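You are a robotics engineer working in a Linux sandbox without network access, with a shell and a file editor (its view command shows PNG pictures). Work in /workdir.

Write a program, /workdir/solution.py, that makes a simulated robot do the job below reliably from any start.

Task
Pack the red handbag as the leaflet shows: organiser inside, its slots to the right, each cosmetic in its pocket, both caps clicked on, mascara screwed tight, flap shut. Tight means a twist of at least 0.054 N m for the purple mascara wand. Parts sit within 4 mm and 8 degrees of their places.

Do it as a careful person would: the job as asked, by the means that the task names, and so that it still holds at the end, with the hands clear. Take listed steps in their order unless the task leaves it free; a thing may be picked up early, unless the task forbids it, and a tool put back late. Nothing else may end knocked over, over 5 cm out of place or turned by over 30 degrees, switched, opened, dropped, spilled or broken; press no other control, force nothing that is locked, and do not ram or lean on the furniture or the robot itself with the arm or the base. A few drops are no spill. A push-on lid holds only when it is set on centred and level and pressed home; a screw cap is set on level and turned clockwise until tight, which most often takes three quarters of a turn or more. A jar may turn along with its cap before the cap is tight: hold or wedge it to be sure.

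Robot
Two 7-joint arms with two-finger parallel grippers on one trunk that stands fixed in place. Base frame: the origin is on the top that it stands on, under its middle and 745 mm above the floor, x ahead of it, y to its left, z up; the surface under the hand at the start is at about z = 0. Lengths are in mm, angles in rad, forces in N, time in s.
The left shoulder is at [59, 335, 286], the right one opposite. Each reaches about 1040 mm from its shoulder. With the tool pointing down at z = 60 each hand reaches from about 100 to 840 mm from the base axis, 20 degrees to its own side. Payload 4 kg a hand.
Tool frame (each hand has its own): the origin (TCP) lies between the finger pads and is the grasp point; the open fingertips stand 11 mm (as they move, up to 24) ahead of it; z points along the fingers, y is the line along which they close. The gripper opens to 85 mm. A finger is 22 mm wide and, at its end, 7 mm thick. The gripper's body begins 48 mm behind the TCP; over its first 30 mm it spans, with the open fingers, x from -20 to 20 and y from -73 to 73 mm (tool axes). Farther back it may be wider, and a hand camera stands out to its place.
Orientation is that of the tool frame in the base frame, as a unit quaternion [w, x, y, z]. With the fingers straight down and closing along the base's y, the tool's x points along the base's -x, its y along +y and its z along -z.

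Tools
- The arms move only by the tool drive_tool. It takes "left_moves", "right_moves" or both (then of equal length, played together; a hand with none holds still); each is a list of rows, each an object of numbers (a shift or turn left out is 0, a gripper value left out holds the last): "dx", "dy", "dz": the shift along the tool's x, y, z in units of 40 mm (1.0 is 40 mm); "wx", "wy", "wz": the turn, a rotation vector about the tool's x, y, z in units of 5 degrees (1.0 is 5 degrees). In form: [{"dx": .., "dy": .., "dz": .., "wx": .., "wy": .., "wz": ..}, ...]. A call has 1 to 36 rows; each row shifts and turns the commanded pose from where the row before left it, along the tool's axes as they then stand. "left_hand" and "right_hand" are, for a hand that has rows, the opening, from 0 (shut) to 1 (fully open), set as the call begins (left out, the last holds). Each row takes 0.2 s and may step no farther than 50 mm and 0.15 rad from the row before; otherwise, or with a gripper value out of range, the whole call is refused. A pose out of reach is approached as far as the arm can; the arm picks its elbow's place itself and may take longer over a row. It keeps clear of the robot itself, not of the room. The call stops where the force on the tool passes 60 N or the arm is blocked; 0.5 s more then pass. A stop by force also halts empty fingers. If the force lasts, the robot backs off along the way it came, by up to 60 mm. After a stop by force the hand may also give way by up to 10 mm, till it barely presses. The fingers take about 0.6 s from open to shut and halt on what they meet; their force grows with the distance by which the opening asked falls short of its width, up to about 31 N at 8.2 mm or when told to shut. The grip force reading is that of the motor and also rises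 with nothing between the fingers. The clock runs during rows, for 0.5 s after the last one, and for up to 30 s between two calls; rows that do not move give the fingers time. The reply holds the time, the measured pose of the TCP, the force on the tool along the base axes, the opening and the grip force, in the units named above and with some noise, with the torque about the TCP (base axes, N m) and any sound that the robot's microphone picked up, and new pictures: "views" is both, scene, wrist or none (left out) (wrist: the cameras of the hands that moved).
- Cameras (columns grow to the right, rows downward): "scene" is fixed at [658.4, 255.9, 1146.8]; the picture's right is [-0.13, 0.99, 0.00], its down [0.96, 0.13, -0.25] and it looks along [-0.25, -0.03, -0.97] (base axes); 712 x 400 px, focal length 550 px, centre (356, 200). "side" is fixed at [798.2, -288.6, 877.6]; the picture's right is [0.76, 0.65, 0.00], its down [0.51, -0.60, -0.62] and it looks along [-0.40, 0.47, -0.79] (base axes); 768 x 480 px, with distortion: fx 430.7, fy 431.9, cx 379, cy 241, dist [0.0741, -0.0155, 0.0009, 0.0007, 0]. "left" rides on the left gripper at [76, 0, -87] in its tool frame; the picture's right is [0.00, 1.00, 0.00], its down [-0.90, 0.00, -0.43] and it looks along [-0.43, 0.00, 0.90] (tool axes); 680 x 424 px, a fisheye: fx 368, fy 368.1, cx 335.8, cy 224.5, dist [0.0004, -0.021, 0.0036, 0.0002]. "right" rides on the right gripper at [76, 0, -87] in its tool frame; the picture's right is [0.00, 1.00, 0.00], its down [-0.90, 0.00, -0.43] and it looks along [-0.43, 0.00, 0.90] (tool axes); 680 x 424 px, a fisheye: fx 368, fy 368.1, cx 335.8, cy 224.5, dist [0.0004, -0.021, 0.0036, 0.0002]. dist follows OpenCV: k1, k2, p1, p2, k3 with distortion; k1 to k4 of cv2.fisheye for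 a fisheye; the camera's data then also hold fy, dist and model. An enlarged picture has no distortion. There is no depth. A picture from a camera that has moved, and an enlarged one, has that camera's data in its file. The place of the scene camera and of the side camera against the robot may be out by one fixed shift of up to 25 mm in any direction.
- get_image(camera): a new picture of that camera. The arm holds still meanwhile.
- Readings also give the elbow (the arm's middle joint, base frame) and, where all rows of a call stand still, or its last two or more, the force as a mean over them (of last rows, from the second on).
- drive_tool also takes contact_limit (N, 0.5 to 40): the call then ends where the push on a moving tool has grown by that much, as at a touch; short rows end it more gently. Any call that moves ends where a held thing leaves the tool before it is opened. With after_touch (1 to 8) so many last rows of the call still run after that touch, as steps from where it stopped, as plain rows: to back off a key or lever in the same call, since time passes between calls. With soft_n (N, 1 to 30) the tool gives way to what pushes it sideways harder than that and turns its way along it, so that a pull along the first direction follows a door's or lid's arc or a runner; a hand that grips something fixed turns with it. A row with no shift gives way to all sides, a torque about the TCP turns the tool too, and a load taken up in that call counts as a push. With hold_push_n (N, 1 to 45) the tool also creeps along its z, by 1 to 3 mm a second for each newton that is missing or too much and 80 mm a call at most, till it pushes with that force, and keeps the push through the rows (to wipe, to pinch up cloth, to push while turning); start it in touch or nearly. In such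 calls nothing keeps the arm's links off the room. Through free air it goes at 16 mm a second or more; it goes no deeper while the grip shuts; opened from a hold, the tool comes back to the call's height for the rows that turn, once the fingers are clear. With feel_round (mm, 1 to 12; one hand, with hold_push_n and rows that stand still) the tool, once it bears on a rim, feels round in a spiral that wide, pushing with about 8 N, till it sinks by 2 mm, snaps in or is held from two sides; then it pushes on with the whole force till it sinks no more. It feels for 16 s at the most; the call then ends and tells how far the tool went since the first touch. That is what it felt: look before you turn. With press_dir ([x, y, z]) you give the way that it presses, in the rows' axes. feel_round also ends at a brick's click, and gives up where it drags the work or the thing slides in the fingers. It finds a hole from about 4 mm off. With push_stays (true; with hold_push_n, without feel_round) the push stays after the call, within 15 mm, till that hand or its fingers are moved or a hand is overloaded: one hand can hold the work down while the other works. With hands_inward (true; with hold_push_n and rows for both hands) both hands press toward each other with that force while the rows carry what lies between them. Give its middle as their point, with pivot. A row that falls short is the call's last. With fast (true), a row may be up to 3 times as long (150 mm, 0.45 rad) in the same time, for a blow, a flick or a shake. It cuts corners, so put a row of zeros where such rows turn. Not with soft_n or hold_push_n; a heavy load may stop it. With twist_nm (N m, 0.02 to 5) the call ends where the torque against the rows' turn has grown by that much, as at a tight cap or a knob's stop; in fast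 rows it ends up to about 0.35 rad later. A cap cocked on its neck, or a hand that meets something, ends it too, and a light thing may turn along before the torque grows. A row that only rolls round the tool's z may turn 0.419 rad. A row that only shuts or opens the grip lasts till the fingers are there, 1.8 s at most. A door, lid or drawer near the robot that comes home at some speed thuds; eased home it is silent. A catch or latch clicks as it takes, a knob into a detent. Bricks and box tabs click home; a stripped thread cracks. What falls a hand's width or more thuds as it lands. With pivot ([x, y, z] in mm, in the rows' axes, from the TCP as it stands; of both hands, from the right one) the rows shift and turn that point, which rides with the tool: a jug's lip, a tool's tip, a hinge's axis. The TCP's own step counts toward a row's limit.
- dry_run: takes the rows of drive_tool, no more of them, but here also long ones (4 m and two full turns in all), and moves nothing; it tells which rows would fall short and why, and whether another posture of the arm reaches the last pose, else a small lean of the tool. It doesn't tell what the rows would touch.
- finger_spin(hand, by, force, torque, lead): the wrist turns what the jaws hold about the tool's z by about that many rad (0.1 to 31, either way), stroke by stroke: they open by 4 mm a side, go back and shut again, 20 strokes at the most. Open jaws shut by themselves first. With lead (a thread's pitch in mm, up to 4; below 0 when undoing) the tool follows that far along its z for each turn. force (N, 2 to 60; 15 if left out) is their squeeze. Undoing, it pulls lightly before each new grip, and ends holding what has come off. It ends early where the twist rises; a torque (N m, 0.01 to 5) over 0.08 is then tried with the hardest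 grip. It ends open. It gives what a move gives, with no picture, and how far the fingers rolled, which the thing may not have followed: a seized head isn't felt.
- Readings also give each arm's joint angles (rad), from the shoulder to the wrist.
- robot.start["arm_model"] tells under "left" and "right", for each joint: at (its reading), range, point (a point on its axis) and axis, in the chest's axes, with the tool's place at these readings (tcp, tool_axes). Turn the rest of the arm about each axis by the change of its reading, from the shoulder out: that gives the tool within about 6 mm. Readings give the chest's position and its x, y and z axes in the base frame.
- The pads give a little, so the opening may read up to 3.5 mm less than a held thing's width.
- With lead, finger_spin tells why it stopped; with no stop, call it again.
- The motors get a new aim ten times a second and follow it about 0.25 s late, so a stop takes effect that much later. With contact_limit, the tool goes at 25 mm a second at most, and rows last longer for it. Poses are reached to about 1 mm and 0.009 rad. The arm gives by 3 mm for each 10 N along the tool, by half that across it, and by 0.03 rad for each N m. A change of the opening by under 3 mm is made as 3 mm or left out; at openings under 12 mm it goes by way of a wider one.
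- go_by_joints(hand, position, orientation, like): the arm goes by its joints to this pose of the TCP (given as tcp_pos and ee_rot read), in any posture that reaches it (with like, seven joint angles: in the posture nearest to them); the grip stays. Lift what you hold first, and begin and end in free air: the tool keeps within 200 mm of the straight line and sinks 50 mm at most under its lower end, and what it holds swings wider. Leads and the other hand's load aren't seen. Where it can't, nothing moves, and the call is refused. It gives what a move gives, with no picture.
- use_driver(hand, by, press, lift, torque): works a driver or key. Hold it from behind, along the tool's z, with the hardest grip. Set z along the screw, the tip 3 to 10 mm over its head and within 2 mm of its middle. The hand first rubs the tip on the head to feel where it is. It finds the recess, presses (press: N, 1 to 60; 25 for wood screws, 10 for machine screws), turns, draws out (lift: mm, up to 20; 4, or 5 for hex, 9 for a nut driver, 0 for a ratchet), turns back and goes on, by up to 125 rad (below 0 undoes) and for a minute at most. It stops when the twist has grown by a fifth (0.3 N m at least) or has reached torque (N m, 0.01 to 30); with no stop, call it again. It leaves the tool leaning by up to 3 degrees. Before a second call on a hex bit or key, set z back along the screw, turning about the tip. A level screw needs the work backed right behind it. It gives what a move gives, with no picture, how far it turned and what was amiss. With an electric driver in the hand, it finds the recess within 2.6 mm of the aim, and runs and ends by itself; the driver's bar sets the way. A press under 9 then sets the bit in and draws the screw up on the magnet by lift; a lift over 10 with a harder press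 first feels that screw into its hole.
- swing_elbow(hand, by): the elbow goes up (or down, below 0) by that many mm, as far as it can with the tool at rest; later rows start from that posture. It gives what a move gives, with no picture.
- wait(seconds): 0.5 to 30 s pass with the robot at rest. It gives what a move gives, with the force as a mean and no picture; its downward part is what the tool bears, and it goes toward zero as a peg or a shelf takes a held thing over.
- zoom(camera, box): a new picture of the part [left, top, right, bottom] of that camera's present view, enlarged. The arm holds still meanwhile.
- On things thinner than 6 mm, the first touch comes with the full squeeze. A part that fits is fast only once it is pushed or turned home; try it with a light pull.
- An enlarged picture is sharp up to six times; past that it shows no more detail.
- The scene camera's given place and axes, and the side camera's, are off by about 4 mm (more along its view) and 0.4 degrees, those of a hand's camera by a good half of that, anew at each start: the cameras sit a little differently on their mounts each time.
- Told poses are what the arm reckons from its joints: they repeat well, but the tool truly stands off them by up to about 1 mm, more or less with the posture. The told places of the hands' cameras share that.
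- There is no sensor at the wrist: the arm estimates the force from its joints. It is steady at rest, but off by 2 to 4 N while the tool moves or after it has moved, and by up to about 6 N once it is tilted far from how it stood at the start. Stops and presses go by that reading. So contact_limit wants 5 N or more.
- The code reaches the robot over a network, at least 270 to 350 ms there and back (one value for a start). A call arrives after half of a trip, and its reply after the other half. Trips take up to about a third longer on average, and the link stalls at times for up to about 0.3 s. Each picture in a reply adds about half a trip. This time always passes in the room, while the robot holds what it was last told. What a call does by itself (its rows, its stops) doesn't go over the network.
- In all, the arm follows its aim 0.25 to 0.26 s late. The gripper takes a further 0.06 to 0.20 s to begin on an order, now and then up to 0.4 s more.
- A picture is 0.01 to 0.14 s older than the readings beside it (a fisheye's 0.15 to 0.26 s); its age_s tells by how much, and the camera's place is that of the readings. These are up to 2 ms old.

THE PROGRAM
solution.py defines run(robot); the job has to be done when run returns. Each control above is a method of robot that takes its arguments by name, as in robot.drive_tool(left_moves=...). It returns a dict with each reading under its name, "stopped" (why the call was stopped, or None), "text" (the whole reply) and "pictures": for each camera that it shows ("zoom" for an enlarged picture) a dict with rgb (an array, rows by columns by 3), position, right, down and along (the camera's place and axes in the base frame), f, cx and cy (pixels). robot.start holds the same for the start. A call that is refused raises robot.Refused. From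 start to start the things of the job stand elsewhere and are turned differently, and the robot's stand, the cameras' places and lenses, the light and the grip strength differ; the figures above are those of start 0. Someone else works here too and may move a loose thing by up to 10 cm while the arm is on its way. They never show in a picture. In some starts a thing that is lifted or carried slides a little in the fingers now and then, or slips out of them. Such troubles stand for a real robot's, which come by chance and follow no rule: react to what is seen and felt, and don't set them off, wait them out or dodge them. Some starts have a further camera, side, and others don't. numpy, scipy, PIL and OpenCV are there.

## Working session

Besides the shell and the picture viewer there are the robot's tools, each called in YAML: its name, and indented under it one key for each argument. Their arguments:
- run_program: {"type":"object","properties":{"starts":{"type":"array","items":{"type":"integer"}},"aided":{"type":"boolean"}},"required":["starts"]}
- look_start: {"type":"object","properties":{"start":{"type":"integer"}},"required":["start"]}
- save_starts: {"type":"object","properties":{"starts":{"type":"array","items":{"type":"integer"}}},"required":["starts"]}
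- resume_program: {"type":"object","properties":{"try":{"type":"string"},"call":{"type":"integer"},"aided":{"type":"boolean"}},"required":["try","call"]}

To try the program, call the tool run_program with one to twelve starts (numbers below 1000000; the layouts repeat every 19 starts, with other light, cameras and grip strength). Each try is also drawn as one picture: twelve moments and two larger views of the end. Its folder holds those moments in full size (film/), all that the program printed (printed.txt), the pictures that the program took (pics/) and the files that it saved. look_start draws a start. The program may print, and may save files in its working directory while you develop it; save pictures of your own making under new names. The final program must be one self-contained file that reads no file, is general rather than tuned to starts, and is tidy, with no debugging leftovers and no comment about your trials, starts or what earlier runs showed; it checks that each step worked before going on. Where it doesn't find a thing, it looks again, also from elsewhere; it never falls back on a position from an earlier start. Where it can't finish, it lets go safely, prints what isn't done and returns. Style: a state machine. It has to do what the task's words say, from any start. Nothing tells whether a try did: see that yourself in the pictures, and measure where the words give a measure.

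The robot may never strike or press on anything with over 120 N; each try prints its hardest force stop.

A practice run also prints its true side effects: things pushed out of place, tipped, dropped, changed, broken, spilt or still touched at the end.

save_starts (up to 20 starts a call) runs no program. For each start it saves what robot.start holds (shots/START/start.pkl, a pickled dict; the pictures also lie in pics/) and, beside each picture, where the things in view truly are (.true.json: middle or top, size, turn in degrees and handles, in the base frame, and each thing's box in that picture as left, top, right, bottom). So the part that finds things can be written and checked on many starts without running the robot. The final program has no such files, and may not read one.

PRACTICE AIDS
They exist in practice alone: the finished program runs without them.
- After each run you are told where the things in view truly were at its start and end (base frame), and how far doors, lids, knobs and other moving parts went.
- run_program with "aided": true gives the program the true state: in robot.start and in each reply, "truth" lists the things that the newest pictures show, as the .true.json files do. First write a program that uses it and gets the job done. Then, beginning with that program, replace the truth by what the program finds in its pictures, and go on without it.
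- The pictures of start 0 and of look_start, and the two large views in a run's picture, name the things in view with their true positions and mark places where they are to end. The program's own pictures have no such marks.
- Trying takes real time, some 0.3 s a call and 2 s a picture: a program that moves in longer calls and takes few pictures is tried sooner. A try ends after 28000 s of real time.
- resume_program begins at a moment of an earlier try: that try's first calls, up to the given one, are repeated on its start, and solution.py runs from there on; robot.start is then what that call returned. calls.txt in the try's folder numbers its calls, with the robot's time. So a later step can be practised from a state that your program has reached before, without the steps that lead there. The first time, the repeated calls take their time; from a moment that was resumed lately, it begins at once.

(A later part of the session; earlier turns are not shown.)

```bash
cd /workdir; cat src/a_motion.py
```

```text
"""Packs the handbag as its leaflet shows. Lengths are in mm, angles in rad, forces in N."""
from enum import Enum
from functools import cached_property, lru_cache

import cv2
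import numpy as np
from scipy.optimize import least_squares
from scipy.spatial.transform import Rotation

UP = np.array([0.0, 0.0, 1.0])
QUARTER = np.pi / 2


class Trouble(Exception):
    """A step did not work; the state machine decides whether to try it again."""


# ---------------------------------------------------------------- geometry

def rotvec(v):
    return cv2.Rodrigues(np.asarray(v, float))[0]


def unrot(matrix):
    return Rotation.from_matrix(matrix).as_rotvec()


def about_z(angle):
    c, s = np.cos(angle), np.sin(angle)
    return np.array([[c, -s, 0.0], [s, c, 0.0], [0.0, 0.0, 1.0]])


def wrap(angle):
    return (angle + np.pi) % (2 * np.pi) - np.pi


def unit(v):
    v = np.asarray(v, float)
    return v / (np.linalg.norm(v, axis=-1, keepdims=True) + 1e-12)


def at_height(p, z):
    return np.array([p[0], p[1], z], float)


def heading(angle):
    return np.array([np.cos(angle), np.sin(angle), 0.0])


def bearing(v):
    return float(np.arctan2(v[1], v[0]))


def apart(p, q):
    return float(np.hypot(p[0] - q[0], p[1] - q[1]))


class Place:
    """Where a thing or a hand is: its origin and its axes."""

    def __init__(self, origin, axes=np.eye(3)):
        self.origin, self.axes = np.array(origin, float), np.array(axes, float)

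    @classmethod
    def level(cls, p, yaw):
        return cls(p, about_z(yaw))

    @classmethod
    def hand(cls, p, psi, lean=0.0):
        """Fingers down, camera on the side psi; a positive lean swings the fingertips toward the camera."""
        return cls(p, about_z(psi) @ np.diag([1.0, -1.0, -1.0]) @ rotvec([0.0, lean, 0.0]))

    @property
    def yaw(self):
        return bearing(self.axes[:, 0])

    @property
    def psi(self):
        return bearing([-self.axes[1, 1], self.axes[0, 1]])

    @property
    def axis(self):
        return self.axes[:, 2]

    def out(self, q):
        return np.asarray(q, float) @ self.axes.T + self.origin

    def within(self, p):
        return (np.asarray(p, float) - self.origin) @ self.axes

    def shifted(self, by):
        return Place(self.origin + by, self.axes)

    def raised_to(self, z):
        return Place(at_height(self.origin, z), self.axes)

    def backed(self, by):
        return Place(self.origin - by * self.axis, self.axes)

    def nudged(self, change):
        """Shifted, and turned about its origin, by amounts along its own axes."""
        return Place(self.out(change[:3]), self.axes @ rotvec(change[3:]))

    def __matmul__(self, inner):
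        return Place(self.out(inner.origin), self.axes @ inner.axes)

    def inverse(self):
        return Place(self.within(np.zeros(3)), self.axes.T)


def between(corners, step=45.0):
    """Poses, a row apart, along the straight lines from the first of the corners through the others."""
    poses = []
    for start, goal in zip(corners, corners[1:]):
        way = start.inverse() @ goal
        turn = unrot(way.axes)
        count = int(np.ceil(max(np.linalg.norm(way.origin) / step, np.linalg.norm(turn) / min(0.145, 0.012 * step + 0.02), 1)))
        poses += [start.nudged(np.r_[way.origin, turn] * (k + 1) / count) for k in range(count)]
    return poses


def tip_reach(opening):
    """How far the fingertips stand ahead of the TCP at this opening."""
    return float(np.interp(opening, [0, 20, 40, 60, 85], [24.2, 23.8, 22.0, 18.6, 11.0]))


# ---------------------------------------------------------------- arms

# The room behind the robot is not seen. So far behind its shoulder a joint may rest, may pass, and may ever come.
LEEWAY, LEEWAY_PASSING, LEEWAY_UTMOST = 110.0, 140.0, 170.0


class Arm:
    """One arm, moved to poses in the base frame."""

    def __init__(self, robot, side):
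        self.robot, self.side = robot, side
        self.reading, self.sounds = robot.start, []
        model = robot.start["arm_model"][side]
        chest = np.array(robot.start["chest position"], float)
        self.zero = np.array(model["at"])
        self.limits = np.array(model["range"])
        self.points = np.array(model["point"]) + chest
        self.axes = unit(model["axis"])
        self.tool = Place(np.array(model["tcp"]) + chest, np.array(model["tool_axes"]).T)
        self.shoulder, self.front = self.points[1], heading(0.0)
        self.upper, self.fore, self.palm = np.linalg.norm(np.diff([*self.points[1::2], self.tool.origin], axis=0), axis=1)
        self.sign = 1.0 if side == "right" else -1.0

    def read(self, name):
        return self.reading[f"{self.side}_{name}"]

    @property
    def pose(self):
        w, x, y, z = self.read("ee_rot")
        return Place(self.read("tcp_pos"), Rotation.from_quat([x, y, z, w]).as_matrix())

    @property
    def opening(self):
        return self.read("opening")

    @property
    def lift(self):
        """The upward force on the tool."""
        return self.read("contact_force")[2]

    def heard(self, *sounds):
        """Whether one of these was heard since the sounds were last cleared."""
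        return any(sound in line for sound in sounds for line in self.sounds)

    def ask(self, name, **arguments):
        try:
            reply = getattr(self.robot, name)(**arguments)
        except self.robot.Refused as refusal:
            raise Trouble(f"{name} was refused: {refusal}") from refusal
        self.sounds += [line for line in reply["text"].splitlines() if "heard" in line]
        return reply

    def call(self, name, **arguments):
        self.reading = self.ask(name, **arguments)

    def forward(self, joints):
        """The tool's place, and the joints' points and axes, at these joint angles."""
        turn, shift, points, axes = np.eye(3), np.zeros(3), [], []
        for point, axis, angle in zip(self.points, self.axes, joints - self.zero):
            points.append(turn @ point + shift)
            axes.append(turn @ axis)
            turn = turn @ rotvec(axis * angle)
            shift = points[-1] - turn @ point
        return Place(shift, turn) @ self.tool, np.array(points), np.array(axes)

    def radial(self, p):
        return bearing(p - self.shoulder)

    def twist(self, pose):
        """The wrist's roll at this pose: zero with the camera facing away from the shoulder."""
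        return wrap(pose.psi - self.radial(pose.origin))

    def posture(self, pose, roll=None):
        """Joint angles with the elbow up for this pose, the last near roll if given, and by how much they miss it."""
        low, high = self.limits[:, 0] + 0.1, self.limits[:, 1] - 0.1
        radial = self.radial(pose.backed(self.palm).origin)
        roll = self.sign * wrap(pose.psi - radial) if roll is None else roll
        seed = np.clip([self.sign * radial, 0.5, 0, 1.7, 0, 0.9, roll], low + 1e-3, high - 1e-3)
        weights = np.array([0.1, 0.1, 1.0, 0.1, 0.2, 0.1, 0.05])

        def miss(joints):
            got = self.forward(joints)[0]
            return np.r_[got.origin - pose.origin, 300 * unrot(got.axes @ pose.axes.T), weights * (joints - seed)]

        fit = least_squares(miss, seed, bounds=(low, high), max_nfev=30)
        return fit.x, float(np.linalg.norm(fit.fun[:6]))

    def raised_elbow(self, pose):
        """Where the elbow is when it is as high as this pose lets it be."""
        line = pose.backed(self.palm).origin - self.shoulder
        span, way = np.linalg.norm(line), unit(line)
        along = min(self.upper, (span**2 + self.upper**2 - self.fore**2) / (2 * span))
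        return self.shoulder + along * way + np.sqrt(self.upper**2 - along**2) * unit(UP - way[2] * way)

    def behind(self, *points):
        return float(((self.shoulder - np.array(points)) @ self.front).max())

    def may_reach(self, pose):
        wrist = pose.backed(self.palm).origin
        return (abs(self.twist(pose)) < 2.7 and 275 < np.linalg.norm(wrist - self.shoulder) < self.upper + self.fore - 4
                and self.behind(self.raised_elbow(pose), wrist, pose.origin) < LEEWAY)

    def reaches(self, *poses):
        return all(map(self.may_reach, poses)) and all(self.posture(pose)[1] < 1.0 for pose in poses)

    def jump(self, pose):
        """Go by the joints, through free air, into the elbow-up posture."""
        x, y, z, w = Rotation.from_matrix(pose.axes).as_quat()
        self.call("go_by_joints", hand=self.side, position=pose.origin.tolist(), orientation=[w, x, y, z],
                  like=self.posture(pose)[0].tolist())

    def foresee(self, poses):
        """On the way through the poses: whether the elbow swings too far back, and whether the arm is strained at all."""
        joints, back, cramped = np.array(self.read("joint angles")), -np.inf, False
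        for pose in poses:
            for _ in range(3):
                tool, points, axes = self.forward(joints)
                slopes = np.r_[np.cross(axes, tool.origin - points).T / 1000, axes.T]
                miss = np.r_[(pose.origin - tool.origin) / 1000, unrot(pose.axes @ tool.axes.T)]
                joints = joints + slopes.T @ np.linalg.solve(slopes @ slopes.T + 1e-4 * np.eye(6), miss)
            if self.behind(points[3]) > self.behind(self.read("elbow")) + 5.0:
                back = max(back, self.behind(points[3]))
            cramped |= points[3, 2] < self.shoulder[2] or (np.abs(joints) > self.limits[:, 1] + 0.02)[3:].any()
        return back > LEEWAY_UTMOST, back > LEEWAY_PASSING or cramped

    def raise_elbow(self, slack=40.0):
        if np.linalg.norm(self.raised_elbow(self.pose) - self.read("elbow")) > slack:
            self.call("swing_elbow", hand=self.side, by=300.0)

    def prepare(self, poses):
        """Raise the elbow if the way through the poses calls for it; gives what is then foreseen."""
        if not self.foresee(poses)[1]:
            return False, False
        self.raise_elbow()
        return self.foresee(poses)

    def swing(self, start, goal):
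        """Poses between these two, through which the joints move evenly."""
        first, last = self.posture(start, self.read("joint angles")[6])[0], self.posture(goal)[0]
        count = int(np.ceil(np.abs(last - first).max() / 0.27))
        return [self.forward(joints)[0] for joints in np.linspace(first, last, count + 1)[1:-1]]

    def drive(self, rows, opening=None, **options):
        """Play rows of (shift, turn) in the tool's axes; tell whether none was stopped."""
        moves = [dict(zip(("dx", "dy", "dz", "wx", "wy", "wz"), (np.array(row) / ([40] * 3 + [np.radians(5)] * 3)).tolist()))
                 for row in rows]
        if opening is not None:
            options[f"{self.side}_hand"] = float(np.clip(opening / 85.0, 0.0, 1.0))
        for first in range(0, len(moves), 36):
            self.call("drive_tool", **{f"{self.side}_moves": moves[first:first + 36]}, **options)
            if self.reading["stopped"]:
                return False
        return True

    def follow(self, poses, rest=1, **options):
        """Pass through these poses, a row each, and stand still for some more rows; tell whether the last was reached."""
        if self.prepare(poses)[0]:
            raise Trouble(f"the {self.side} elbow has no room")
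        steps = [a.inverse() @ b for a, b in zip([self.pose] + poses, poses)]
        rows = [np.r_[step.origin, unrot(step.axes)] for step in steps] + [np.zeros(6)] * rest
        return self.drive(rows, **options) and self.off(poses[-1]) < 8.0

    def go(self, *goals, step=45.0, **options):
        """The same along straight lines through the goals, with a row of rest at each corner."""
        corners = [self.pose] + [goal for goal in goals for _ in range(2)]
        return self.follow(between(corners[:-1], step), **options)

    def off(self, goal):
        """How far the hand is from the goal, counting 100 mm for each rad."""
        miss = goal.inverse() @ self.pose
        return float(np.linalg.norm(np.r_[miss.origin, 100 * unrot(miss.axes)]))

    def grip(self, opening):
        """Set the jaws and give the opening they came to."""
        self.drive([np.zeros(6)], opening)
        return self.opening
```

```bash
cd /workdir; cat src/e_hands.py
```

```text
# ---------------------------------------------------------------- hands

PARKS = {"left": Place.hand([285, 600, 400], 0.8), "right": Place.hand([300, -420, 380], -0.3)}
CRUISE, BERTH, WIDE, TOUCH = 150.0, 25.0, 85.0, 6.0


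class Hand(Arm):
    """An arm with its camera and its load, which keeps clear of what is known to be on the table."""

    def __init__(self, robot, side, world):
        super().__init__(robot, side)
        picture = robot.start["pictures"][side]
        self.world, self.camera = world, Camera(picture)
        self.lens = self.pose.inverse() @ Place(picture["position"], np.transpose([picture[k] for k in CAMERA_AXES]))
        self.thing, self.hold, self.width, self.parked = None, None, 0.0, False

    def call(self, name, **arguments):
        super().call(name, **arguments)
        if self.thing:
            self.world.places[self.thing] = self.pose @ self.hold
            if self.opening < self.width - 3.0:
                thing, self.thing = self.thing, None
                raise Trouble(f"the {thing.name} slipped out of the fingers")

    def view(self, picture):
        return View(picture, self.camera, [(hand_shape(round(self.opening), False), self.pose)])

    def look(self):
        view = self.view(self.ask("get_image", camera=self.side)["pictures"][self.side])
        self.world.balance(view)
        return view

    def zoom(self, *groups, margin=14):
        """An enlarged picture of these groups of points."""
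        lens = self.pose @ self.lens
        whole = View({**self.camera.picture, "position": lens.origin, **dict(zip(CAMERA_AXES, lens.axes.T))}, self.camera)
        pixels = whole.project(np.concatenate(groups))
        low, high = np.maximum(pixels.min(0) - margin, 0), np.minimum(pixels.max(0) + margin, [whole.width, whole.height])
        if (high - low).min() < 2 * margin:
            return self.look()
        return self.view(self.ask("zoom", camera=self.side, box=[*low.tolist(), *high.tolist()])["pictures"]["zoom"])

    def bulk(self, opening):
        """Points on the hand and its load, in the tool's frame."""
        points = hand_shape(round(opening)).skin
        return np.concatenate([points, self.hold.out(self.thing.skin)]) if self.thing else points

    def room(self, points, *poses):
        return self.world.room(points, poses, [self.thing])

    def cleared(self, pose, opening):
        """The pose, raised until the hand is well clear of everything."""
        while self.room(self.bulk(opening), pose) < 12.0 and pose.origin[2] < 450:
            pose = pose.shifted(15.0 * UP)
        return pose

    def can_visit(self, pose):
        return self.reaches(pose, pose.raised_to(max(pose.origin[2], CRUISE + 45.0)))

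    def vantage(self, eye, point, psi):
        """A pose, turned to about psi, that has the camera at eye and the point in the clear part of its picture."""
        for turn in sorted(np.radians(np.arange(-180, 180, 15)), key=abs):
            for lean in (0.3, 0.0, 0.55):
                pose = Place.hand(eye, psi + turn, lean).nudged(np.r_[-self.lens.origin, 0, 0, 0])
                x, y, z = (pose @ self.lens).within(point)
                if abs(x) < 0.7 * z and -0.42 * z < y < 0.15 * z and self.may_reach(pose):
                    if self.room(self.bulk(WIDE), pose, pose.shifted(40 * UP)) > 20.0 and self.can_visit(pose):
                        return pose
        return None

    def move(self, *goals, **options):
        if not self.go(*goals, **options):
            raise Trouble(f"the {self.side} hand was held up on its way")

    def aloft(self, pose):
        """The pose, raised as far into the free air as the arm may take it."""
        higher = [pose.raised_to(z) for z in (360.0, 330.0, 300.0, 270.0) if z > pose.origin[2]]
        return next(filter(self.reaches, higher), pose)

    def route(self, goal, points):
        """The corners of the lowest way across to over the goal that is clear for these points on the hand."""
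        best = (np.inf, None)
        for floor in np.arange(CRUISE + 15.0, 350.0, 30.0):
            ends = [pose.shifted(max(0.0, floor - pose.out(points)[:, 2].min()) * UP) for pose in (self.pose, goal)]
            corners = [pose.shifted(max(0.0, floor - pose.out(points)[:, 2].min()) * UP) for pose in self.swing(*ends)]
            corners = ends[:1] + corners + ends[1:]
            swept = np.concatenate([pose.out(points) for pose in ends[:1] + between(corners, 15.0)])
            crowding = sum(BERTH - room for room in self.world.clearances(swept, [self.thing, self.world.trunk], BERTH))
            best = min(best, (crowding + floor / 100, corners), key=lambda entry: entry[0])
            if crowding < 0.5:
                break
        return best[1]

    def travel(self, goal, opening=None):
        """Go up, across and down to the goal; across by the joints if rows can't do it."""
        first, *corners = self.route(goal, np.concatenate([self.bulk(width) for width in (self.opening, opening) if width is not None]))
        if self.off(first) > 3.0:
            self.move(first)
        self.parked, way = False, between([self.pose] + corners)
        strained = self.prepare(way)[1]
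        if strained or not self.follow(way, opening=opening):
            if not strained and self.reading["stopped"]:
                raise Trouble(f"the {self.side} hand was stopped on its way")
            self.go(self.aloft(self.pose))
            self.jump(self.aloft(corners[-1]))
            self.move(corners[-1], opening=opening)
        self.raise_elbow(150.0)
        if self.off(goal) > 3.0:
            self.move(goal)

    def withdraw(self):
        """Let go of what isn't carried, and get out and up from wherever the hand is."""
        if self.lift > TOUCH:
            self.ease()
        if not self.thing and self.read("gripper_force") > 5.0 and self.opening > 2.0:
            self.grip(self.opening + 6.0)
        lowest = self.pose.out(self.bulk(self.opening))[:, 2].min()
        if lowest < CRUISE:
            out = self.pose if self.thing else self.pose.backed(40.0)
            self.go(out, out.raised_to(max(out.origin[2], self.pose.origin[2] + CRUISE - lowest)), step=25.0)

    def park(self):
        if not self.parked:
            self.travel(PARKS[self.side])
            self.raise_elbow()
            self.parked = True

    def feel(self, goal, step=4.0):
        """Move to the goal, but stop at a touch; tell how far short of it the hand ended."""
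        self.go(goal, step=step, contact_limit=TOUCH)
        return float(np.linalg.norm(self.pose.origin - goal.origin))

    def take(self, thing, width):
        """Shut the jaws on the thing."""
        if not width - 4.5 < self.grip(0.0) < width + 2.5:
            self.grip(width + 10.0)
            raise Trouble(f"the {thing.name} is not between the fingers")
        self.thing, self.width = thing, self.opening
        self.hold = self.pose.inverse() @ self.world.places[thing]

    def release(self, spare):
        self.thing = None
        self.grip(self.width + spare)

    def put_down(self):
        """Lower the load, if there is one, until it touches, and let go."""
        if self.thing:
            self.feel(self.pose.shifted(-(self.pose.out(self.bulk(self.opening))[:, 2].min() + 4.0) * UP), 3.0)
            self.release(12.0)

    def check_hold(self, view):
        """Find where the load now sits between the pads; a slide or a tilt has to fit clearly better than none."""
        thing, pads, held = self.thing, self.pose.backed(7.0 - tip_reach(self.width)), self.pose @ self.hold
        patches, best = self.world.patches([view], thing, held), (0.3, held)
        for slide, tilt in ((0, 0), (4, 0), (9, 0), (15, 0), (0, -0.1), (0, 0.1), (0, -0.28), (0, 0.28)):
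            guess = pads.nudged([0, 0, slide, 0, tilt, 0]) @ pads.inverse() @ held
            spread = [0.5 if slide else 1.2, 1.2, 3.0 if slide else 0.4, 0.01, 0.08 if tilt else 0.012, 0.01]
            place, share = self.world.fit([view], thing, guess, pads, spread, (3.0, 1.5, 1.0, 0.6))
            score = (share + self.world.agreement(patches, place, 0.0)) / 2 - 0.08 * bool(slide) - 0.14 * bool(tilt)
            best = max(best, (score, place), key=lambda entry: entry[0])
        self.hold, self.world.places[thing] = self.pose.inverse() @ best[1], best[1]

    def roll(self, angle, step=0.33, **options):
        """Turn clockwise about the fingers; tell whether nothing stopped that."""
        rows = int(np.ceil(abs(angle) / step)) or 1
        return self.drive([[0, 0, 0, 0, 0, angle / rows]] * rows + [np.zeros(6)], **options)

    def rewind(self, stroke):
        """Roll to where a stroke of this angle begins that lies in the middle of the wrist's range."""
        self.roll(self.sign * self.read("joint angles")[6] - stroke / 2)

    def bear(self, force):
        """Push along the fingers with this force."""
        self.drive([np.zeros(6)] * 6, hold_push_n=force)

    def ease(self):
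        """Take the push off."""
        self.drive([[0, 0, -0.32 * max(self.lift, 0.0) - 1.0, 0, 0, 0], np.zeros(6), np.zeros(6)])


# ---------------------------------------------------------------- grasps

class Grasp:
    """A way to hold a thing: the hand's pose, the width between the pads and how awkward it is."""

    def __init__(self, pose, width, cost, direct=False):
        self.pose, self.width, self.cost, self.direct = pose, width, cost, direct
        self.hand = self.opening = self.way_out = self.landing = None

    def resembles(self, other, hand):
        return hand is self.hand and (self.pose.axes * other.pose.axes).sum(0).min() > np.cos(0.2)


def standing_grasps(thing, place, psi):
    """From above or at a lean; psi is the turn that the hand will have when it packs the thing."""
    round_ = isinstance(thing, Turned)
    for number, (point, turn, width) in enumerate(thing.holds):
        tips = place.out(thing.middle) + about_z(place.yaw) @ (np.array(point, float) - thing.middle)
        for extra in np.radians(np.arange(-180, 180, 15)) if round_ else (0.0, np.pi):
            for lean in np.radians([0, -9, 9, -18, 18, -30, 30, -45, 45]):
                pose = Place.hand(tips, (psi if round_ else place.yaw + turn) + extra, lean).backed(tip_reach(width))
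                direct = upright(place) and number == 0 and lean == 0 and (round_ or extra == 0)
                yield Grasp(pose, width, 0.1 * abs(extra) + (0.0 if direct else 2.0 + 0.3 * number + abs(lean)), direct)


def lying_grasps(thing, place):
    """Across its body, leaning toward its head so that it can be stood up; or, for a plain tube, by its ends."""
    body, round_, axis = thing.body, isinstance(thing, Turned), bearing(place.axis)
    floor = place.out(thing.middle)[2] - thing.half[0] if round_ else place.out(thing.corners)[:, 2].min()
    width = 2 * body.half[0 if round_ or abs(place.axes[2, 0]) < 0.5 else 1]
    tips = place.out(max(11.0, body.place.origin[2] - 5.0) * UP)
    for side, sign in ((0.0, -1.0), (np.pi, 1.0)):
        for lean in np.radians([45, 36, 54, 28, 15, 0]):
            for tilt in np.radians([0, -10, 10, -20, 20] if round_ else [0]):
                pose = Place(tips, rotvec(tilt * place.axis) @ Place.hand(tips, axis + side, sign * lean).axes)
                pose = pose.backed(tip_reach(width))
                low = min(pose.out(hand_shape(round(w), False).skin)[:, 2].min() for w in (width, width + 8))
                deeper = min(4.0, (low - floor - 2.0) / -pose.axis[2])
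                if deeper > -1.5:
                    yield Grasp(pose.backed(-deeper), width, 2.0 + abs(lean - np.pi / 4) + 2 * abs(tilt),
                                thing is WAND and lean > 0.7 and tilt == 0)
    if round_ and len(thing.sections) == 1:
        for side in (-QUARTER, QUARTER):
            for aside in (0.0, -3.5, 3.5, -7.0, 7.0):
                tips = at_height(place.out(thing.middle), floor + 3.0) + aside * heading(axis + side)
                yield Grasp(Place.hand(tips, axis + side).backed(tip_reach(thing.length)), thing.length, 2.5 + 0.05 * abs(aside))


class Planner:
    """Chooses how a thing is taken up and, where it can't be packed from that grasp, where it is set down first."""

    HOVER = 70.0

    def __init__(self, world, hands):
        self.world, self.hands, self.failures = world, hands, []

    def plan(self, thing, place, limit=np.inf):
        """The least awkward grasp that works, or None."""
        psi = self.world.places[BAG].yaw + thing.holds[0][1]
        grasps = lying_grasps(thing, place) if lying(place) else standing_grasps(thing, place, psi)
        options = [(grasp, hand) for grasp in grasps for hand in self.hands]
        costs = [grasp.cost + (hand is not self.hands[0]) * (1.0 + 2.0 * grasp.direct)
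                 + 0.7 * sum(other.resembles(grasp, hand) for other in self.failures) for grasp, hand in options]
        best = None
        for number in np.argsort(costs):
            if costs[number] >= limit:
                break
            grasp, hand = options[number]
            grasp = Grasp(grasp.pose, grasp.width, costs[number], grasp.direct and hand is self.hands[0])
            if self.work_out(grasp, hand, thing, place, limit):
                best, limit = grasp, grasp.cost
        return best

    def work_out(self, grasp, hand, thing, place, limit):
        """Fill in the grasp's details and tell whether it can be done at less than this cost."""
        pose, hover = grasp.pose, grasp.pose.backed(self.HOVER)
        if not hand.may_reach(pose):
            return False
        way_in = [pose.backed(8.0), hover, hover.shifted(170.0 * UP)]
        rooms = {}
        for spare in (14.0, 8.0):
            opening = min(WIDE, grasp.width + spare)
            skin = hand_shape(round(opening)).skin
            if self.world.room(skin, [pose], [thing]) > 1.0:
                rooms[opening] = min(self.world.room(skin, way_in, [thing], 8.0), spare / 2 + 1.0)
        if not rooms:
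            return False
        grasp.hand, grasp.opening = hand, max(rooms, key=rooms.get)
        grasp.cost += 0.03 * (8.0 - rooms[grasp.opening]) ** 2 + 0.5 * max(0.0, abs(hand.twist(pose)) - 2.0)
        if rooms[grasp.opening] < 1.5 or grasp.cost >= limit:
            return False
        hold = pose.inverse() @ place
        grasp.way_out = self.way_out(thing, grasp, hold)
        if grasp.way_out is None or not (hand.reaches(pose, grasp.way_out[-1]) and hand.can_visit(hover)):
            return False
        grasp.cost += 0.5 * (len(grasp.way_out) > 1)
        if not grasp.direct:
            grasp.landing = self.landing(hand, thing, hold, grasp.width, [np.eye(3)])
            if grasp.landing is None and not upright(place) and grasp.cost + 2.5 < limit:
                grasp.cost += 2.5
                turns = [0.0] if lying(place) else [-QUARTER, QUARTER]
                tilts = [rotvec(turn * pose.axes[:, 1]) @ place.axes for turn in turns]
                grasp.landing = self.landing(hand, thing, hold, grasp.width, tilts)
        return (grasp.direct or grasp.landing is not None) and grasp.cost < limit

    def way_out(self, thing, grasp, hold):
        """Poses that lead straight up with the load, or first sideways from under what overhangs it."""
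        hand, load = hand_shape(round(grasp.width)).skin, hold.out(thing.skin)
        rise = CRUISE - grasp.pose.out(np.concatenate([hand, load]))[:, 2].min()
        slides = [length * heading(a * np.pi / 4) for length in (50.0, 110.0) for a in range(8)]
        for slide in [None] + slides:
            low = [] if slide is None else [grasp.pose.shifted(5.0 * UP + share * slide) for share in (0.0, 0.3, 1.0)]
            high = [([grasp.pose] + low)[-1].shifted(up * UP) for up in (15.0, rise)]
            if (self.world.room(hand, low + high, [thing], 2.0) > 1.5 and self.world.room(load, low[1:], [thing], 2.0) > 0.5
                    and self.world.room(load, high, [thing, BOARD, STAND], 2.0) > 1.5):
                return low[::2] + high[-1:]
        return None

    def spots(self, thing):
        """A few points on the board with much room round them."""
        board = self.world.places[BOARD]
        holes, found = board.out(list(RESTS.values())), []
        points = board.out(np.mgrid[-120:121:20, -340:341:20, BOARD_TOP:BOARD_TOP + 1].reshape(3, -1).T)
        rooms = [min(*self.world.clearances(p + np.outer([10, 60, 120, 190], UP), [thing, BOARD], 90.0),
                     self.world.inside_board(p) + 20.0, np.linalg.norm((holes - p)[:, :2], axis=1).min() + 10.0)
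                 - 0.02 * apart(p, self.world.places[thing].origin) for p in points]
        for number in np.argsort(rooms)[::-1]:
            if len(found) < 4 and rooms[number] > 30.0 and all(apart(points[number], p) > 70.0 for p in found):
                found.append(points[number])
        return found

    def landing(self, hand, thing, hold, width, tilts):
        """A place on the board, with one of these tilts, where the hand can leave the thing nearer to being packed."""
        skin, yaw = hand_shape(round(min(WIDE, width + 14.0))).skin, self.world.places[BAG].yaw
        if (hold.axis[2] > 0.0 or thing is WAND) and any(tilt[2, 2] > 0.9 for tilt in tilts):
            return None
        for spot in self.spots(thing):
            places = [self.world.resting(thing, about_z(yaw + turn) @ tilt, spot, BOARD_TOP)
                      for tilt in tilts for turn in np.radians(np.arange(0, 360, 20))]
            for place in sorted(places, key=lambda p: abs(hand.twist(p @ hold.inverse()))):
                pose = place @ hold.inverse()
                around = [pose.shifted(150.0 * UP), pose.shifted(12.0 * UP), pose.backed(30.0), pose.backed(60.0)]
                if (hand.may_reach(pose) and self.world.room(skin, [pose], [thing]) > 1.0
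                        and self.world.room(skin, around, [thing], 10.0) > 9.0
                        and self.world.room(thing.skin, [place.shifted(up * UP) for up in (15, 110)], [thing], 12.0) > 10.0
                        and hand.reaches(pose, around[0], around[-1]) and self.plan(thing, place, 1.0 if upright(place) else 4.0)):
                    return place
        return None
```

```bash
cd /workdir; sed -n 1,290p src/f_job.py
```

```text
# ---------------------------------------------------------------- the job

ORDER = (ORGANISER, PERFUME, MASCARA, LIPSTICK, PERFUME_CAP, LIPSTICK_CAP, WAND, COMPACT, CARTON, SERUM)
# Points in the board's frame from over which the board and the table round it can be seen.
SWEEP = [(10, 260, 0), (70, -290, 0), (-170, -250, 0), (-190, -110, 0), (210, -60, 0), (-60, -470, 0), (210, 260, 0),
         (20, 30, 0), (-90, 400, 0), (-240, 130, 0)]
FOUND, TRIES = 0.55, 8
# The twists to tighten the wand to, stroke by stroke, in N m: 0.054 and a margin for the reading. The push holds its tube.
TWISTS, SCREW_PUSH = (0.14, 0.13, 0.12, 0.11, 0.1, 0.09, 0.09), 32.0


class State(Enum):
    (SURVEY, CALIBRATE, CHOOSE, FIND, GRASP, SET_DOWN, INSERT, PRESS, SCREW, TIGHTEN, CHECK, CENTRE, SHUT, LATCH,
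     RECOVER, LEAVE, END) = range(17)


class Job:
    """The state machine: each state has a method of its name, which gives the next state or raises Trouble."""

    def __init__(self, robot):
        self.robot = robot
        self.world = World([Arm(robot, side).shoulder for side in PARKS])
        self.places = self.world.places
        self.hands = [Hand(robot, side, self.world) for side in PARKS]
        self.planner = Planner(self.world, self.hands)
        self.hand, self.thing, self.plan = self.hands[0], ORGANISER, None
        self.views, self.sure, self.packed = [], set(), []
        self.calibrated = self.clicked = self.closed = False
        self.failed, self.troubles, self.datum = None, 0, 0.0

    def run(self):
        state = State.SURVEY
        while state is not State.END:
            try:
                state = getattr(self, state.name.lower())()
            except Trouble as trouble:
                print(f"{state.name.lower()}: {trouble}")
                if state is not State.RECOVER:
                    self.failed = state
                self.troubles += 1
                state = State.RECOVER if self.troubles < TRIES else State.LEAVE
        undone = [thing.name for thing in ORDER if thing not in self.packed] + ["flap"] * (not self.closed)
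        print(f"Not done: {', '.join(undone)}." if undone else "The handbag is packed and shut.")

    # ------------------------------------------------------------ places

    def seat(self, thing):
        """Where the thing belongs."""
        if thing is ORGANISER:
            return self.places[BAG].shifted(BAG_FLOOR * UP)
        if thing in POCKETS:
            return self.places[ORGANISER] @ Place([0.0, POCKETS[thing], POCKET_FLOOR])
        body, height = SEATS[thing]
        return self.seat(body).shifted(height * UP)

    @staticmethod
    def entry(thing):
        """How far over its seat the thing first meets what it goes into or onto."""
        if thing in SEATS:
            return SEATS[thing][0].length - SEATS[thing][1]
        return RIM - BAG_FLOOR if thing is ORGANISER else DECK - POCKET_FLOOR

    def place_organiser(self, place):
        self.places[ORGANISER] = place
        self.places.update({thing: self.seat(thing) for thing in self.packed if thing is not ORGANISER})

    def outline(self, thing):
        return self.places[thing].out(thing.corners)

    # ------------------------------------------------------------ looking

    def use(self, hand):
        if hand is not self.hand:
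            self.hand.park()
            self.hand = hand
        return hand

    def regard(self, point, eyes, psi=None, hands=None):
        """Bring a hand's camera to one of the eyes to see the point; gives that hand, or None."""
        for hand in hands or sorted(self.hands, key=lambda hand: hand is not self.hand):
            for eye in eyes:
                pose = hand.vantage(eye, point, hand.radial(point) + hand.twist(hand.pose) if psi is None else psi)
                if pose:
                    self.use(hand).travel(pose, None if hand.thing else WIDE)
                    return hand
        return None

    def overlook(self, point, psi=None, hands=None, height=440.0):
        """A picture from high over the point, in a list that is empty where no hand gets there."""
        asides = [0.0] + [length * heading(k * QUARTER) for length in (70.0, 150.0) for k in range(4)]
        eyes = [at_height(point, z) + aside for aside in asides for z in (height, height + 60.0)]
        hand = self.regard(at_height(point, 30.0), eyes, psi, hands)
        return [hand.look()] if hand else []

    def face(self, bag):
        """Give the work to the hand that is nearer to the bag, and take the bag to stand square to the room."""
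        if not self.calibrated:
            self.hands.sort(key=lambda hand: apart(hand.shoulder, bag.origin))
            for hand in self.hands:
                hand.front = heading(bag.yaw) * np.sign(heading(bag.yaw) @ bag.origin)

    def sight_bag(self, guesses):
        """Find the bag from over each of these places in turn."""
        self.places.pop(BAG, None)
        for guess in guesses:
            self.face(guess)
            front = self.hand.front
            views = self.overlook(guess.origin + about_z(bearing(front)) @ [15, 40, 0], bearing(front), self.hands[:1], 480.0)
            place, score = self.world.search(views, BAG, [guess] * self.calibrated)
            if score > FOUND:
                self.places[BAG] = place
                self.face(place)
                return views
        raise Trouble("the handbag is not to be seen")

    def likely(self, thing):
        """Where the thing may well be: in the board's place for it, or in its own once something has gone wrong."""
        rests = [self.places[BOARD] @ Place(RESTS[thing])] if thing in RESTS else []
        return rests + [self.seat(thing)] if self.failed and self.calibrated else rests

    def hunt(self, missing, views, points):
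        """Search the views for the missing things, and look from over these points until all are found."""
        newest = len(views)
        for point in [None] + points:
            if point is not None:
                more = self.overlook(point)
                views, newest = views + more, len(more)
            results = {}
            while missing and newest:
                for thing in missing:
                    results[thing] = results.get(thing) or self.world.search(views, thing, self.likely(thing), newest)
                best = max(results, key=lambda thing: results[thing][1])
                if results[best][1] < FOUND:
                    break
                self.places[best] = results[best][0]
                missing.remove(best)
                results = {thing: result for thing, result in results.items() if thing.colour != best.colour}
            if not missing:
                break

    def inspect(self, thing):
        """Make sure of a loose thing's place and posture from two sides."""
        place = self.places[thing]
        middle, views = place.out(thing.middle), []
        axis = bearing(place.axis) if lying(place) else self.hand.radial(middle) + QUARTER
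        for side in (axis, axis + np.pi):
            eyes = [middle + distance * (np.sin(slope) * heading(side + aside) + np.cos(slope) * UP)
                    for slope in (0.6, 0.35) for aside in (0.0, -0.45, 0.45, -0.9, 0.9) for distance in (290.0, 400.0)]
            eyes = [eye for eye in eyes if self.world.visible(eye, place.out(thing.corners), [thing]).mean() > 0.7]
            hand = self.regard(middle, eyes)
            if hand:
                views.append(hand.zoom(middle + (thing.radius + 35.0) * np.r_[np.eye(3), -np.eye(3)]))
        place, score = self.world.search(views, thing, self.likely(thing))
        if views and score < FOUND:
            del self.places[thing]
            raise Trouble(f"the {thing.name} is not where it seemed to be")
        if views:
            self.places[thing] = self.world.oriented(views, thing, self.world.refit(views, thing, place)[0])

    def settle_board(self, views):
        """Correct the board's place by the things that stand in its places, and theirs by the board's."""
        board, shifts = self.places[BOARD], []
        for thing, view in ((thing, view) for thing in self.sure for view in views):
            rest = board @ Place(RESTS[thing])
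            place, share = self.world.refit([view], thing, self.world.centred(view, thing, rest))
            if share > 0.5:
                shifts.append(place.origin - rest.origin)
        if len(shifts) > 2:
            board = self.places[BOARD] = board.shifted(np.median(shifts, 0))
        self.places.update({thing: board @ Place(RESTS[thing]) for thing in self.sure | {STAND}})

    def confirm(self, view, thing, least_share=0.2):
        """Refine the thing's place from a close picture."""
        place, share = self.world.refit([view], thing, self.places[thing], (6.0, 3.0, 1.5, 0.7))
        if share < least_share or share < 0.7 and self.world.borne_out([view], thing, place) < 0.45:
            raise Trouble(f"the {thing.name} is no longer where it was")
        if thing is ORGANISER:
            self.place_organiser(place)
        self.places[thing] = place

    # ------------------------------------------------------------ states that look

    def survey(self):
        """Find the bag, the board and every thing, first where the board has a place for it."""
        guesses = []
        for hand in self.hands:
            hand.park()
        for name in {"scene", "side"} & set(self.robot.start["pictures"]):
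            picture = self.hand.ask("get_image", camera=name)["pictures"][name]
            guesses.append(self.world.search([View(picture, Camera(picture))], BAG))
        guesses = [place for place, score in sorted(guesses, key=lambda guess: -guess[1]) if score > 0.3]
        self.views = self.sight_bag(guesses + [Place([380.0, y, 0.0]) for y in (300.0, 0.0, -300.0)])
        board = self.places[BOARD] = self.places[BAG] @ Place([-10.0, 0.0, 0.0])
        for point in board.out(SWEEP[:2]):
            self.views += self.overlook(point, board.yaw)
        board = self.places[BOARD] = self.world.refit(self.views, BOARD, board, (8.0, 4.0, 2.0, 1.0))[0]
        self.places.update({thing: board @ Place(rest) for thing, rest in RESTS.items()} | {LEAFLET: board})
        self.sure = {thing for thing in ORDER[1:] if self.world.borne_out(self.views, thing, self.places[thing]) > 0.45}
        missing = [thing for thing in ORDER if thing not in self.sure]
        for thing in missing:
            self.places.pop(thing, None)
        self.hunt(missing, self.views, list(board.out(SWEEP[2:])))
        return State.CALIBRATE if ORGANISER in self.places else State.FIND

    def calibrate(self):
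        """Learn how the working hand's camera sits on its mount, from three sides of the organiser."""
        hand, place, views = self.use(self.hands[0]), self.places[ORGANISER], []
        for twist in (1.3, 0.0, -1.3):
            psi = hand.radial(place.origin) + twist
            hand.travel(hand.cleared(Place.hand(place.origin + 208.0 * UP - 40.0 * heading(psi), psi), WIDE), WIDE)
            views.append(hand.zoom(place.out(ORGANISER.corners), margin=25))
            if self.world.borne_out(views[-1:], ORGANISER, place, 15.0) < 0.6:
                raise Trouble("the organiser is no longer where it was")
        place = self.world.oriented(views + self.views, ORGANISER, self.world.search(views[1:2], ORGANISER, [place])[0])
        place, share = self.world.refit(views, ORGANISER, place, (6.0, 4.0, 2.0, 1.0, 0.6), [3.0] * 3 + [0.006] * 3)
        if share < 0.6:
            hand.camera.mount[:] = 0.0
            raise Trouble("the pictures of the organiser do not agree")
        self.places[ORGANISER], self.calibrated = place, True
        views = [view for view in self.views if view.camera is hand.camera]
        for thing in (BAG, BOARD):
            self.places[thing] = self.world.refit(views, thing, self.places[thing], (5.0, 2.5, 1.2))[0]
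        self.settle_board(views)
        self.sure.add(ORGANISER)
        return State.CHOOSE

    def choose(self):
        self.failed, self.troubles, self.planner.failures = None, 0, []
        self.hands[0].sounds.clear()
        self.thing = next((thing for thing in ORDER if thing not in self.packed), None)
        if self.thing is None:
            return State.SHUT
        return State.GRASP if self.thing in self.sure else State.FIND

    def find(self):
        """Find the thing anew: near where it was, then all over the table."""
        thing, board = self.thing, self.places[BOARD]
        if self.failed is not None or thing not in self.places:
            last = self.places.pop(thing, self.hand.pose).origin
            points = sorted(board.out(SWEEP), key=lambda point: apart(point, last))
            homes = [place.origin for place in self.likely(thing) if apart(place.origin, last) > 100.0]
            self.hunt([thing], [], [last] + homes + points)
        if thing not in self.places:
            raise Trouble(f"the {thing.name} is not to be seen")
        if not self.calibrated:
            return State.CALIBRATE
        seat, place = self.seat(thing), self.places[thing]
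        if upright(place) and np.linalg.norm(place.origin - seat.origin) < (12.0 if thing is ORGANISER else 5.0):
            return self.after_insertion()
        self.inspect(thing)
        self.sure.add(thing)
        return State.GRASP

    def check(self):
        """See that the thing sits in its place, or feel for its top where the picture leaves a doubt."""
        thing, hand = self.thing, self.use(self.hands[0])
        seat = self.seat(thing)
        self.places[thing] = seat
        if thing is not ORGANISER:
            hand.travel(hand.cleared(Place.hand(at_height(seat.origin, 215.0), seat.yaw + thing.holds[0][1]), WIDE), WIDE)
            view = hand.zoom(self.outline(ORGANISER), self.outline(thing))
            self.confirm(view, ORGANISER)
            self.places[thing] = seat = self.seat(thing)
            if self.world.borne_out([view], thing, seat, 1.5) < 0.45:
                self.gauge()
                self.touch_top(thing, most=2.0)
                hand.withdraw()
            self.packed.append(thing)
        return State.CENTRE if thing in (ORGANISER, WAND, SERUM) else State.CHOOSE

    # ------------------------------------------------------------ states that handle

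    def grasp(self):
        thing = self.thing
        place = self.places[thing]
        if isinstance(thing, Slab) and upright(place) and np.cos(place.yaw - self.places[BAG].yaw) < 0:
            place = self.places[thing] = place @ ABOUT_TURN
        plan = self.plan = self.planner.plan(thing, place)
        if plan is None:
            raise Trouble(f"no hand can get at the {thing.name}")
        hand = self.use(plan.hand)
        hand.travel(plan.pose.backed(Planner.HOVER), plan.opening)
        view = hand.zoom(self.outline(thing), margin=25)
        self.confirm(view, thing, 0.5 if thing is ORGANISER else 0.2)
        correction = self.places[thing] @ place.inverse()
        pose = correction @ plan.pose
        hand.move(pose.backed(30.0), step=20.0)
        if hand.feel(pose) > 2.5:
            raise Trouble(f"the fingers met something on their way to the {thing.name}")
        hand.take(thing, plan.width)
```

```bash
cd /workdir; sed -n 290,560p src/f_job.py
```

```text
        hand.take(thing, plan.width)
        hand.move(*[correction @ pose for pose in plan.way_out], step=20.0)
        return State.INSERT if plan.direct else State.SET_DOWN

    def set_down(self):
        """Leave the thing on a free part of the board, from where it can be taken up better."""
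        thing, hand, landing = self.thing, self.hand, self.plan.landing
        hand.travel(landing.shifted(35.0 * UP) @ hand.hold.inverse())
        hand.check_hold(hand.zoom(self.outline(thing), margin=40))
        hand.move(landing.shifted(12.0 * UP) @ hand.hold.inverse(), step=15.0)
        hand.feel(landing.shifted(-4.0 * UP) @ hand.hold.inverse(), 2.0)
        hand.release(12.0)
        self.places[thing] = landing
        hand.go(hand.pose.backed(60.0), step=20.0)
        return State.GRASP

    def over(self, target, height):
        """The hand's pose that has its load this high over the target."""
        hand, goal = self.hand, target.shifted(height * UP)
        if isinstance(hand.thing, Turned):
            turn = target.yaw + hand.thing.holds[0][1] - (goal @ hand.hold.inverse()).psi
            goal = Place(goal.origin, about_z(turn) @ goal.axes)
        return goal @ hand.hold.inverse()

    def line_up(self):
        """Bring the load down to just over its place, with an eye on both; gives that place."""
        thing, hand, entry = self.thing, self.hand, self.entry(self.thing)
        if thing is ORGANISER:
            hand.travel(hand.cleared(self.over(self.seat(thing) @ Place([-60.0, 0.0, 0.0]), 147.0), hand.opening))
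            view = hand.zoom(self.outline(thing), self.places[BAG].out(BAG.rim[0]))
            hand.check_hold(view)
            self.confirm(view, BAG)
            hand.move(hand.pose.shifted(self.places[BAG].axes @ [60.0, 0.0, 0.0]))
            return self.seat(thing)
        hand.travel(self.over(self.seat(thing), CRUISE - self.seat(thing).origin[2]))
        view = hand.zoom(self.outline(thing), self.outline(ORGANISER))
        hand.check_hold(view)
        self.confirm(view, ORGANISER)
        hand.move(self.over(self.seat(thing), entry + 20.0), step=20.0)
        target = self.seat(thing)
        view = hand.zoom(self.outline(thing), target.out(np.array([[-35, -45, 25], [35, 45, 25], [35, -45, 25], [-35, 45, 25]])))
        hand.check_hold(view)
        place, share = self.world.refit([view], ORGANISER, self.places[ORGANISER], (2.0, 1.0, 0.6))
        if share > 0.4:
            self.place_organiser(place)
        return self.seat(thing)

    def insert(self):
        """Lower the organiser into the bag, a part into its pocket, or a cap or the wand onto its body."""
        thing, hand, entry = self.thing, self.hand, self.entry(self.thing)
        target = self.line_up()
        hand.sounds.clear()
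        for gap in (10.0, 3.0):
            hand.move(self.over(target, entry + gap), step=10.0)
        goal = self.over(target, -3.0)
        lowest = (100.0 if thing is COMPACT else 94.0) + tip_reach(hand.width)
        goal = goal.raised_to(max(goal.origin[2], lowest))
        deep_enough = max(goal.origin[2] + 3.0, self.over(target, entry - 10.0 if thing in POCKETS else 10.0).origin[2])
        hand.feel(goal, 3.0)
        if hand.pose.origin[2] > deep_enough and thing is not ORGANISER:
            hand.drive([np.zeros(6)] * 3, hold_push_n=8.0, feel_round=3.0)
            hand.ease()
            hand.feel(hand.pose.raised_to(goal.origin[2]), 3.0)
        if hand.pose.origin[2] > deep_enough:
            raise Trouble(f"the {thing.name} does not go in")
        hand.release(20.0 if thing is ORGANISER else 4.5)
        self.places[thing] = target
        hand.move(hand.pose.raised_to(CRUISE + 25.0), step=20.0)
        return self.after_insertion()

    def after_insertion(self):
        return State.SCREW if self.thing is WAND else State.PRESS if self.thing in SEATS else State.CHECK

    def tips_at(self, thing, height, opening=0.0):
        """The hand as it is turned, upright, with its fingertips this high over the top of the seated thing."""
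        top = (self.places[thing] if thing is ORGANISER else self.seat(thing)).out(thing.length * UP)
        return Place.hand(top + (self.datum + height + tip_reach(opening)) * UP, self.hand.pose.psi)

    def proud(self, thing):
        """How far the shut fingertips are over where the top of the seated thing should be."""
        return self.hand.pose.origin[2] - self.tips_at(thing, 0.0).origin[2]

    def touch_top(self, thing, least=-1.9, most=7.0):
        """Set the shut fingertips on the thing's top, which has to stand proud by an amount in this range."""
        self.hand.move(self.tips_at(thing, 9.0), step=15.0)
        self.hand.feel(self.tips_at(thing, least - 1.2), 2.0)
        if not least < self.proud(thing) < most:
            raise Trouble(f"the top of the {thing.name} is not felt where it should be")

    def gauge(self):
        """Learn on the top of the organiser's tab by how much the hand's told height is off; ends over the thing."""
        hand, self.datum = self.use(self.hands[0]), 0.0
        seat = self.seat(self.thing)
        above = [Place.hand(at_height(place.origin, CRUISE + 25.0), seat.yaw + self.thing.holds[0][1])
                 for place in (self.places[ORGANISER], seat)]
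        hand.travel(above[0])
        hand.grip(0.0)
        self.touch_top(ORGANISER, -7.0)
        self.datum = self.proud(ORGANISER)
        hand.move(*above, step=25.0)
        return hand

    def press(self):
        """Press a cap home with the fingertips until it clicks."""
        thing, hand = self.thing, self.gauge()
        self.touch_top(thing)
        hand.bear(18.0)
        if not hand.heard("snap", "click"):
            hand.bear(30.0)
        home = self.proud(thing) < (2.0 if hand.heard("snap", "click") else 0.5)
        hand.withdraw()
        if not home:
            raise Trouble(f"the {thing.name} has not clicked on")
        return State.CHECK

    def screw(self):
        """Run the wand down between the pads."""
        hand, stroke = self.gauge(), 4.6
        hand.grip(24.0)
        for _ in range(5):
            hand.rewind(stroke)
            for height in (-7.0, -9.0):
                hand.move(self.tips_at(WAND, height, 16.0), step=15.0)
            if abs(hand.grip(0.0) - WAND.holds[0][2]) > 3.5:
                raise Trouble("the wand is not between the fingers")
            hand.bear(8.0)
            hand.roll(stroke, hold_push_n=8.0)
            hand.ease()
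            hand.grip(24.0)
            hand.move(self.tips_at(WAND, -6.0, 16.0), step=10.0)
        return State.TIGHTEN

    def tighten(self):
        """Turn the wand by its top, under a push that keeps the tube from turning, until it has twice borne the twist."""
        hand, stroke, borne = self.hand, 2.4, 0
        hand.move(self.tips_at(WAND, 14.0), step=15.0)
        hand.grip(0.0)
        for twist in TWISTS:
            hand.rewind(stroke)
            self.touch_top(WAND)
            down = self.proud(WAND) < 1.8
            hand.bear(SCREW_PUSH)
            borne += not hand.roll(stroke, 0.2, hold_push_n=SCREW_PUSH, twist_nm=twist) and down
            hand.ease()
            hand.move(self.tips_at(WAND, 14.0), step=15.0)
            if borne == 2:
                return State.CHECK
        raise Trouble("the wand does not come tight")

    def centre(self):
        """Measure the organiser against the bag, and shift it by its tab until it sits in the middle."""
        hand = self.use(self.hands[0])
        for _ in range(4):
            bag = self.places[BAG]
            hand.travel(hand.cleared(Place.hand(bag.out([-35.0, 0.0, 250.0]), bag.yaw, 0.25), WIDE), WIDE)
            view = hand.zoom(bag.out(BAG.rim[0]), self.outline(ORGANISER))
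            self.confirm(view, BAG)
            self.confirm(view, ORGANISER, 0.3)
            place, seat = self.places[ORGANISER], self.seat(ORGANISER)
            if np.linalg.norm((place.out(ORGANISER.corners) - seat.out(ORGANISER.corners)), axis=1).max() < 2.0:
                self.packed += [ORGANISER] * (ORGANISER not in self.packed)
                return State.CHOOSE
            tab = Place.hand([0.0, 0.0, ORGANISER.length - 8.0 + tip_reach(10.0)], 0.0)
            hand.travel((place @ tab).backed(25.0), 17.0)
            if hand.feel(place @ tab, 3.0) > 2.0 or abs(hand.grip(0.0) - 9.0) > 3.5:
                raise Trouble("the organiser's tab is not between the fingers")
            hand.move(seat @ place.inverse() @ hand.pose, step=1.0)
            hand.grip(15.0)
            self.place_organiser(seat)
        raise Trouble("the organiser does not stay in the middle of the bag")

    @staticmethod
    def flap_path(aside):
        """The hand's poses, in the bag's frame, that lever the flap up by its lip and tip it over its hinge."""
        path = []
        for angle in np.radians(np.arange(176, 73, -2)):
            along, down = FLAP_LONG + 11.0 * abs(np.cos(angle)), np.interp(np.degrees(angle), [55, 90, 172], [62, 44, 26])
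            path.append(Place.hand(HINGE + rotvec([0, -angle, 0]) @ [along, aside, -down], 0.0).backed(tip_reach(50.0)))
        return [path[0].backed(90.0), path[0].backed(55.0)] + path

    def shut(self):
        ways = [(hand, self.flap_path(aside)) for hand in self.hands for aside in (0.0, -70.0, 70.0)]
        ways = [(hand, path) for hand, path in ways if hand.reaches(*[self.places[BAG] @ pose for pose in path[::9] + path[2:3]])
                and self.world.room(hand_shape(50).skin, [self.places[BAG] @ pose for pose in path[:3]], [BAG]) > 12.0]
        if not ways:
            raise Trouble("no hand can get behind the flap")
        hand, path = ways[self.troubles // 2 % len(ways)]
        self.use(hand).travel(self.places[BAG] @ path[0], 50.0)
        path = [self.places[BAG] @ pose for pose in path]
        hand.move(path[1])
        if hand.feel(path[2], 5.0) > 3.0:
            raise Trouble("the fingers met something behind the flap")
        hand.sounds.clear()
        hand.follow(path[3:], rest=8)
        hand.go(hand.aloft(hand.pose))
        self.clicked = hand.heard("click")
        return State.LATCH

    def latch(self):
        """See that the flap is down; unless its catch was heard to take, press it and feel that it is home."""
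        views = self.overlook(self.places[BAG].origin, self.places[BAG].yaw)
        bag = self.places.pop(BAG)
        down = self.world.borne_out(views, SHUT_BAG, bag, 10.0) > max(0.6, self.world.borne_out(views, BAG, bag, 10.0))
        self.places[BAG] = bag
        if not down:
            raise Trouble("the flap is not down")
        if not self.clicked:
            top = bag @ Place.hand([25.0, 0.0, HINGE[2] + 2.5 + tip_reach(0.0) + self.datum], 0.0)
            hand = self.use(self.hands[0])
            hand.travel(top.backed(45.0), 0.0)
            hand.sounds.clear()
            hand.feel(top.backed(-5.0), 3.0)
            hand.bear(15.0)
            home = hand.heard("click") or abs(hand.pose.origin[2] - top.origin[2]) < 2.5
            hand.withdraw()
            if not home:
                raise Trouble("the flap has not caught")
        self.closed = True
        return State.LEAVE

    # ------------------------------------------------------------ ways out

    def recover(self):
        """Get clear, look at the bag again, and go back to the state that fits what is now held and known."""
        hand = self.hand
        hand.withdraw()
        if self.failed is State.SURVEY:
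            return State.SURVEY
        if self.failed is State.SHUT:
            return State.LATCH
        if self.failed is State.GRASP and self.plan:
            self.planner.failures.append(self.plan)
        if self.failed in (State.INSERT, State.PRESS, State.SCREW, State.TIGHTEN, State.CHECK, State.CENTRE, State.LATCH):
            bag = self.places[BAG]
            try:
                views = self.sight_bag([bag, self.places[BOARD]])
            finally:
                self.places.setdefault(BAG, bag)
            if ORGANISER in self.packed:
                guess = self.places[BAG] @ bag.inverse() @ self.places[ORGANISER]
                self.place_organiser(guess)
                self.place_organiser(self.world.refit(views, ORGANISER, guess, (8.0, 4.0, 2.0, 1.0))[0])
        if hand.thing:
            return State.INSERT if self.plan.direct else State.SET_DOWN
        if self.failed is State.LATCH:
            return State.SHUT
        return State.CENTRE if self.failed is State.CENTRE and self.thing in self.packed else State.FIND

    def carry_aside(self):
        hand = self.hand
        for spot in self.planner.spots(hand.thing)[:1] if hand.thing else ():
            landing = self.world.resting(hand.thing, self.places[hand.thing].axes, spot, BOARD_TOP)
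            hand.travel(landing.shifted(20.0 * UP) @ hand.hold.inverse())

    def leave(self):
        """Put down what is still held, and take the hand away, as far as each can be done."""
        for step in (self.hand.withdraw, self.carry_aside, self.hand.put_down, self.hand.withdraw, self.hand.park):
            try:
                step()
            except Trouble as trouble:
                print(f"leave: {trouble}")
        return State.END


def run(robot):
    Job(robot).run()
```

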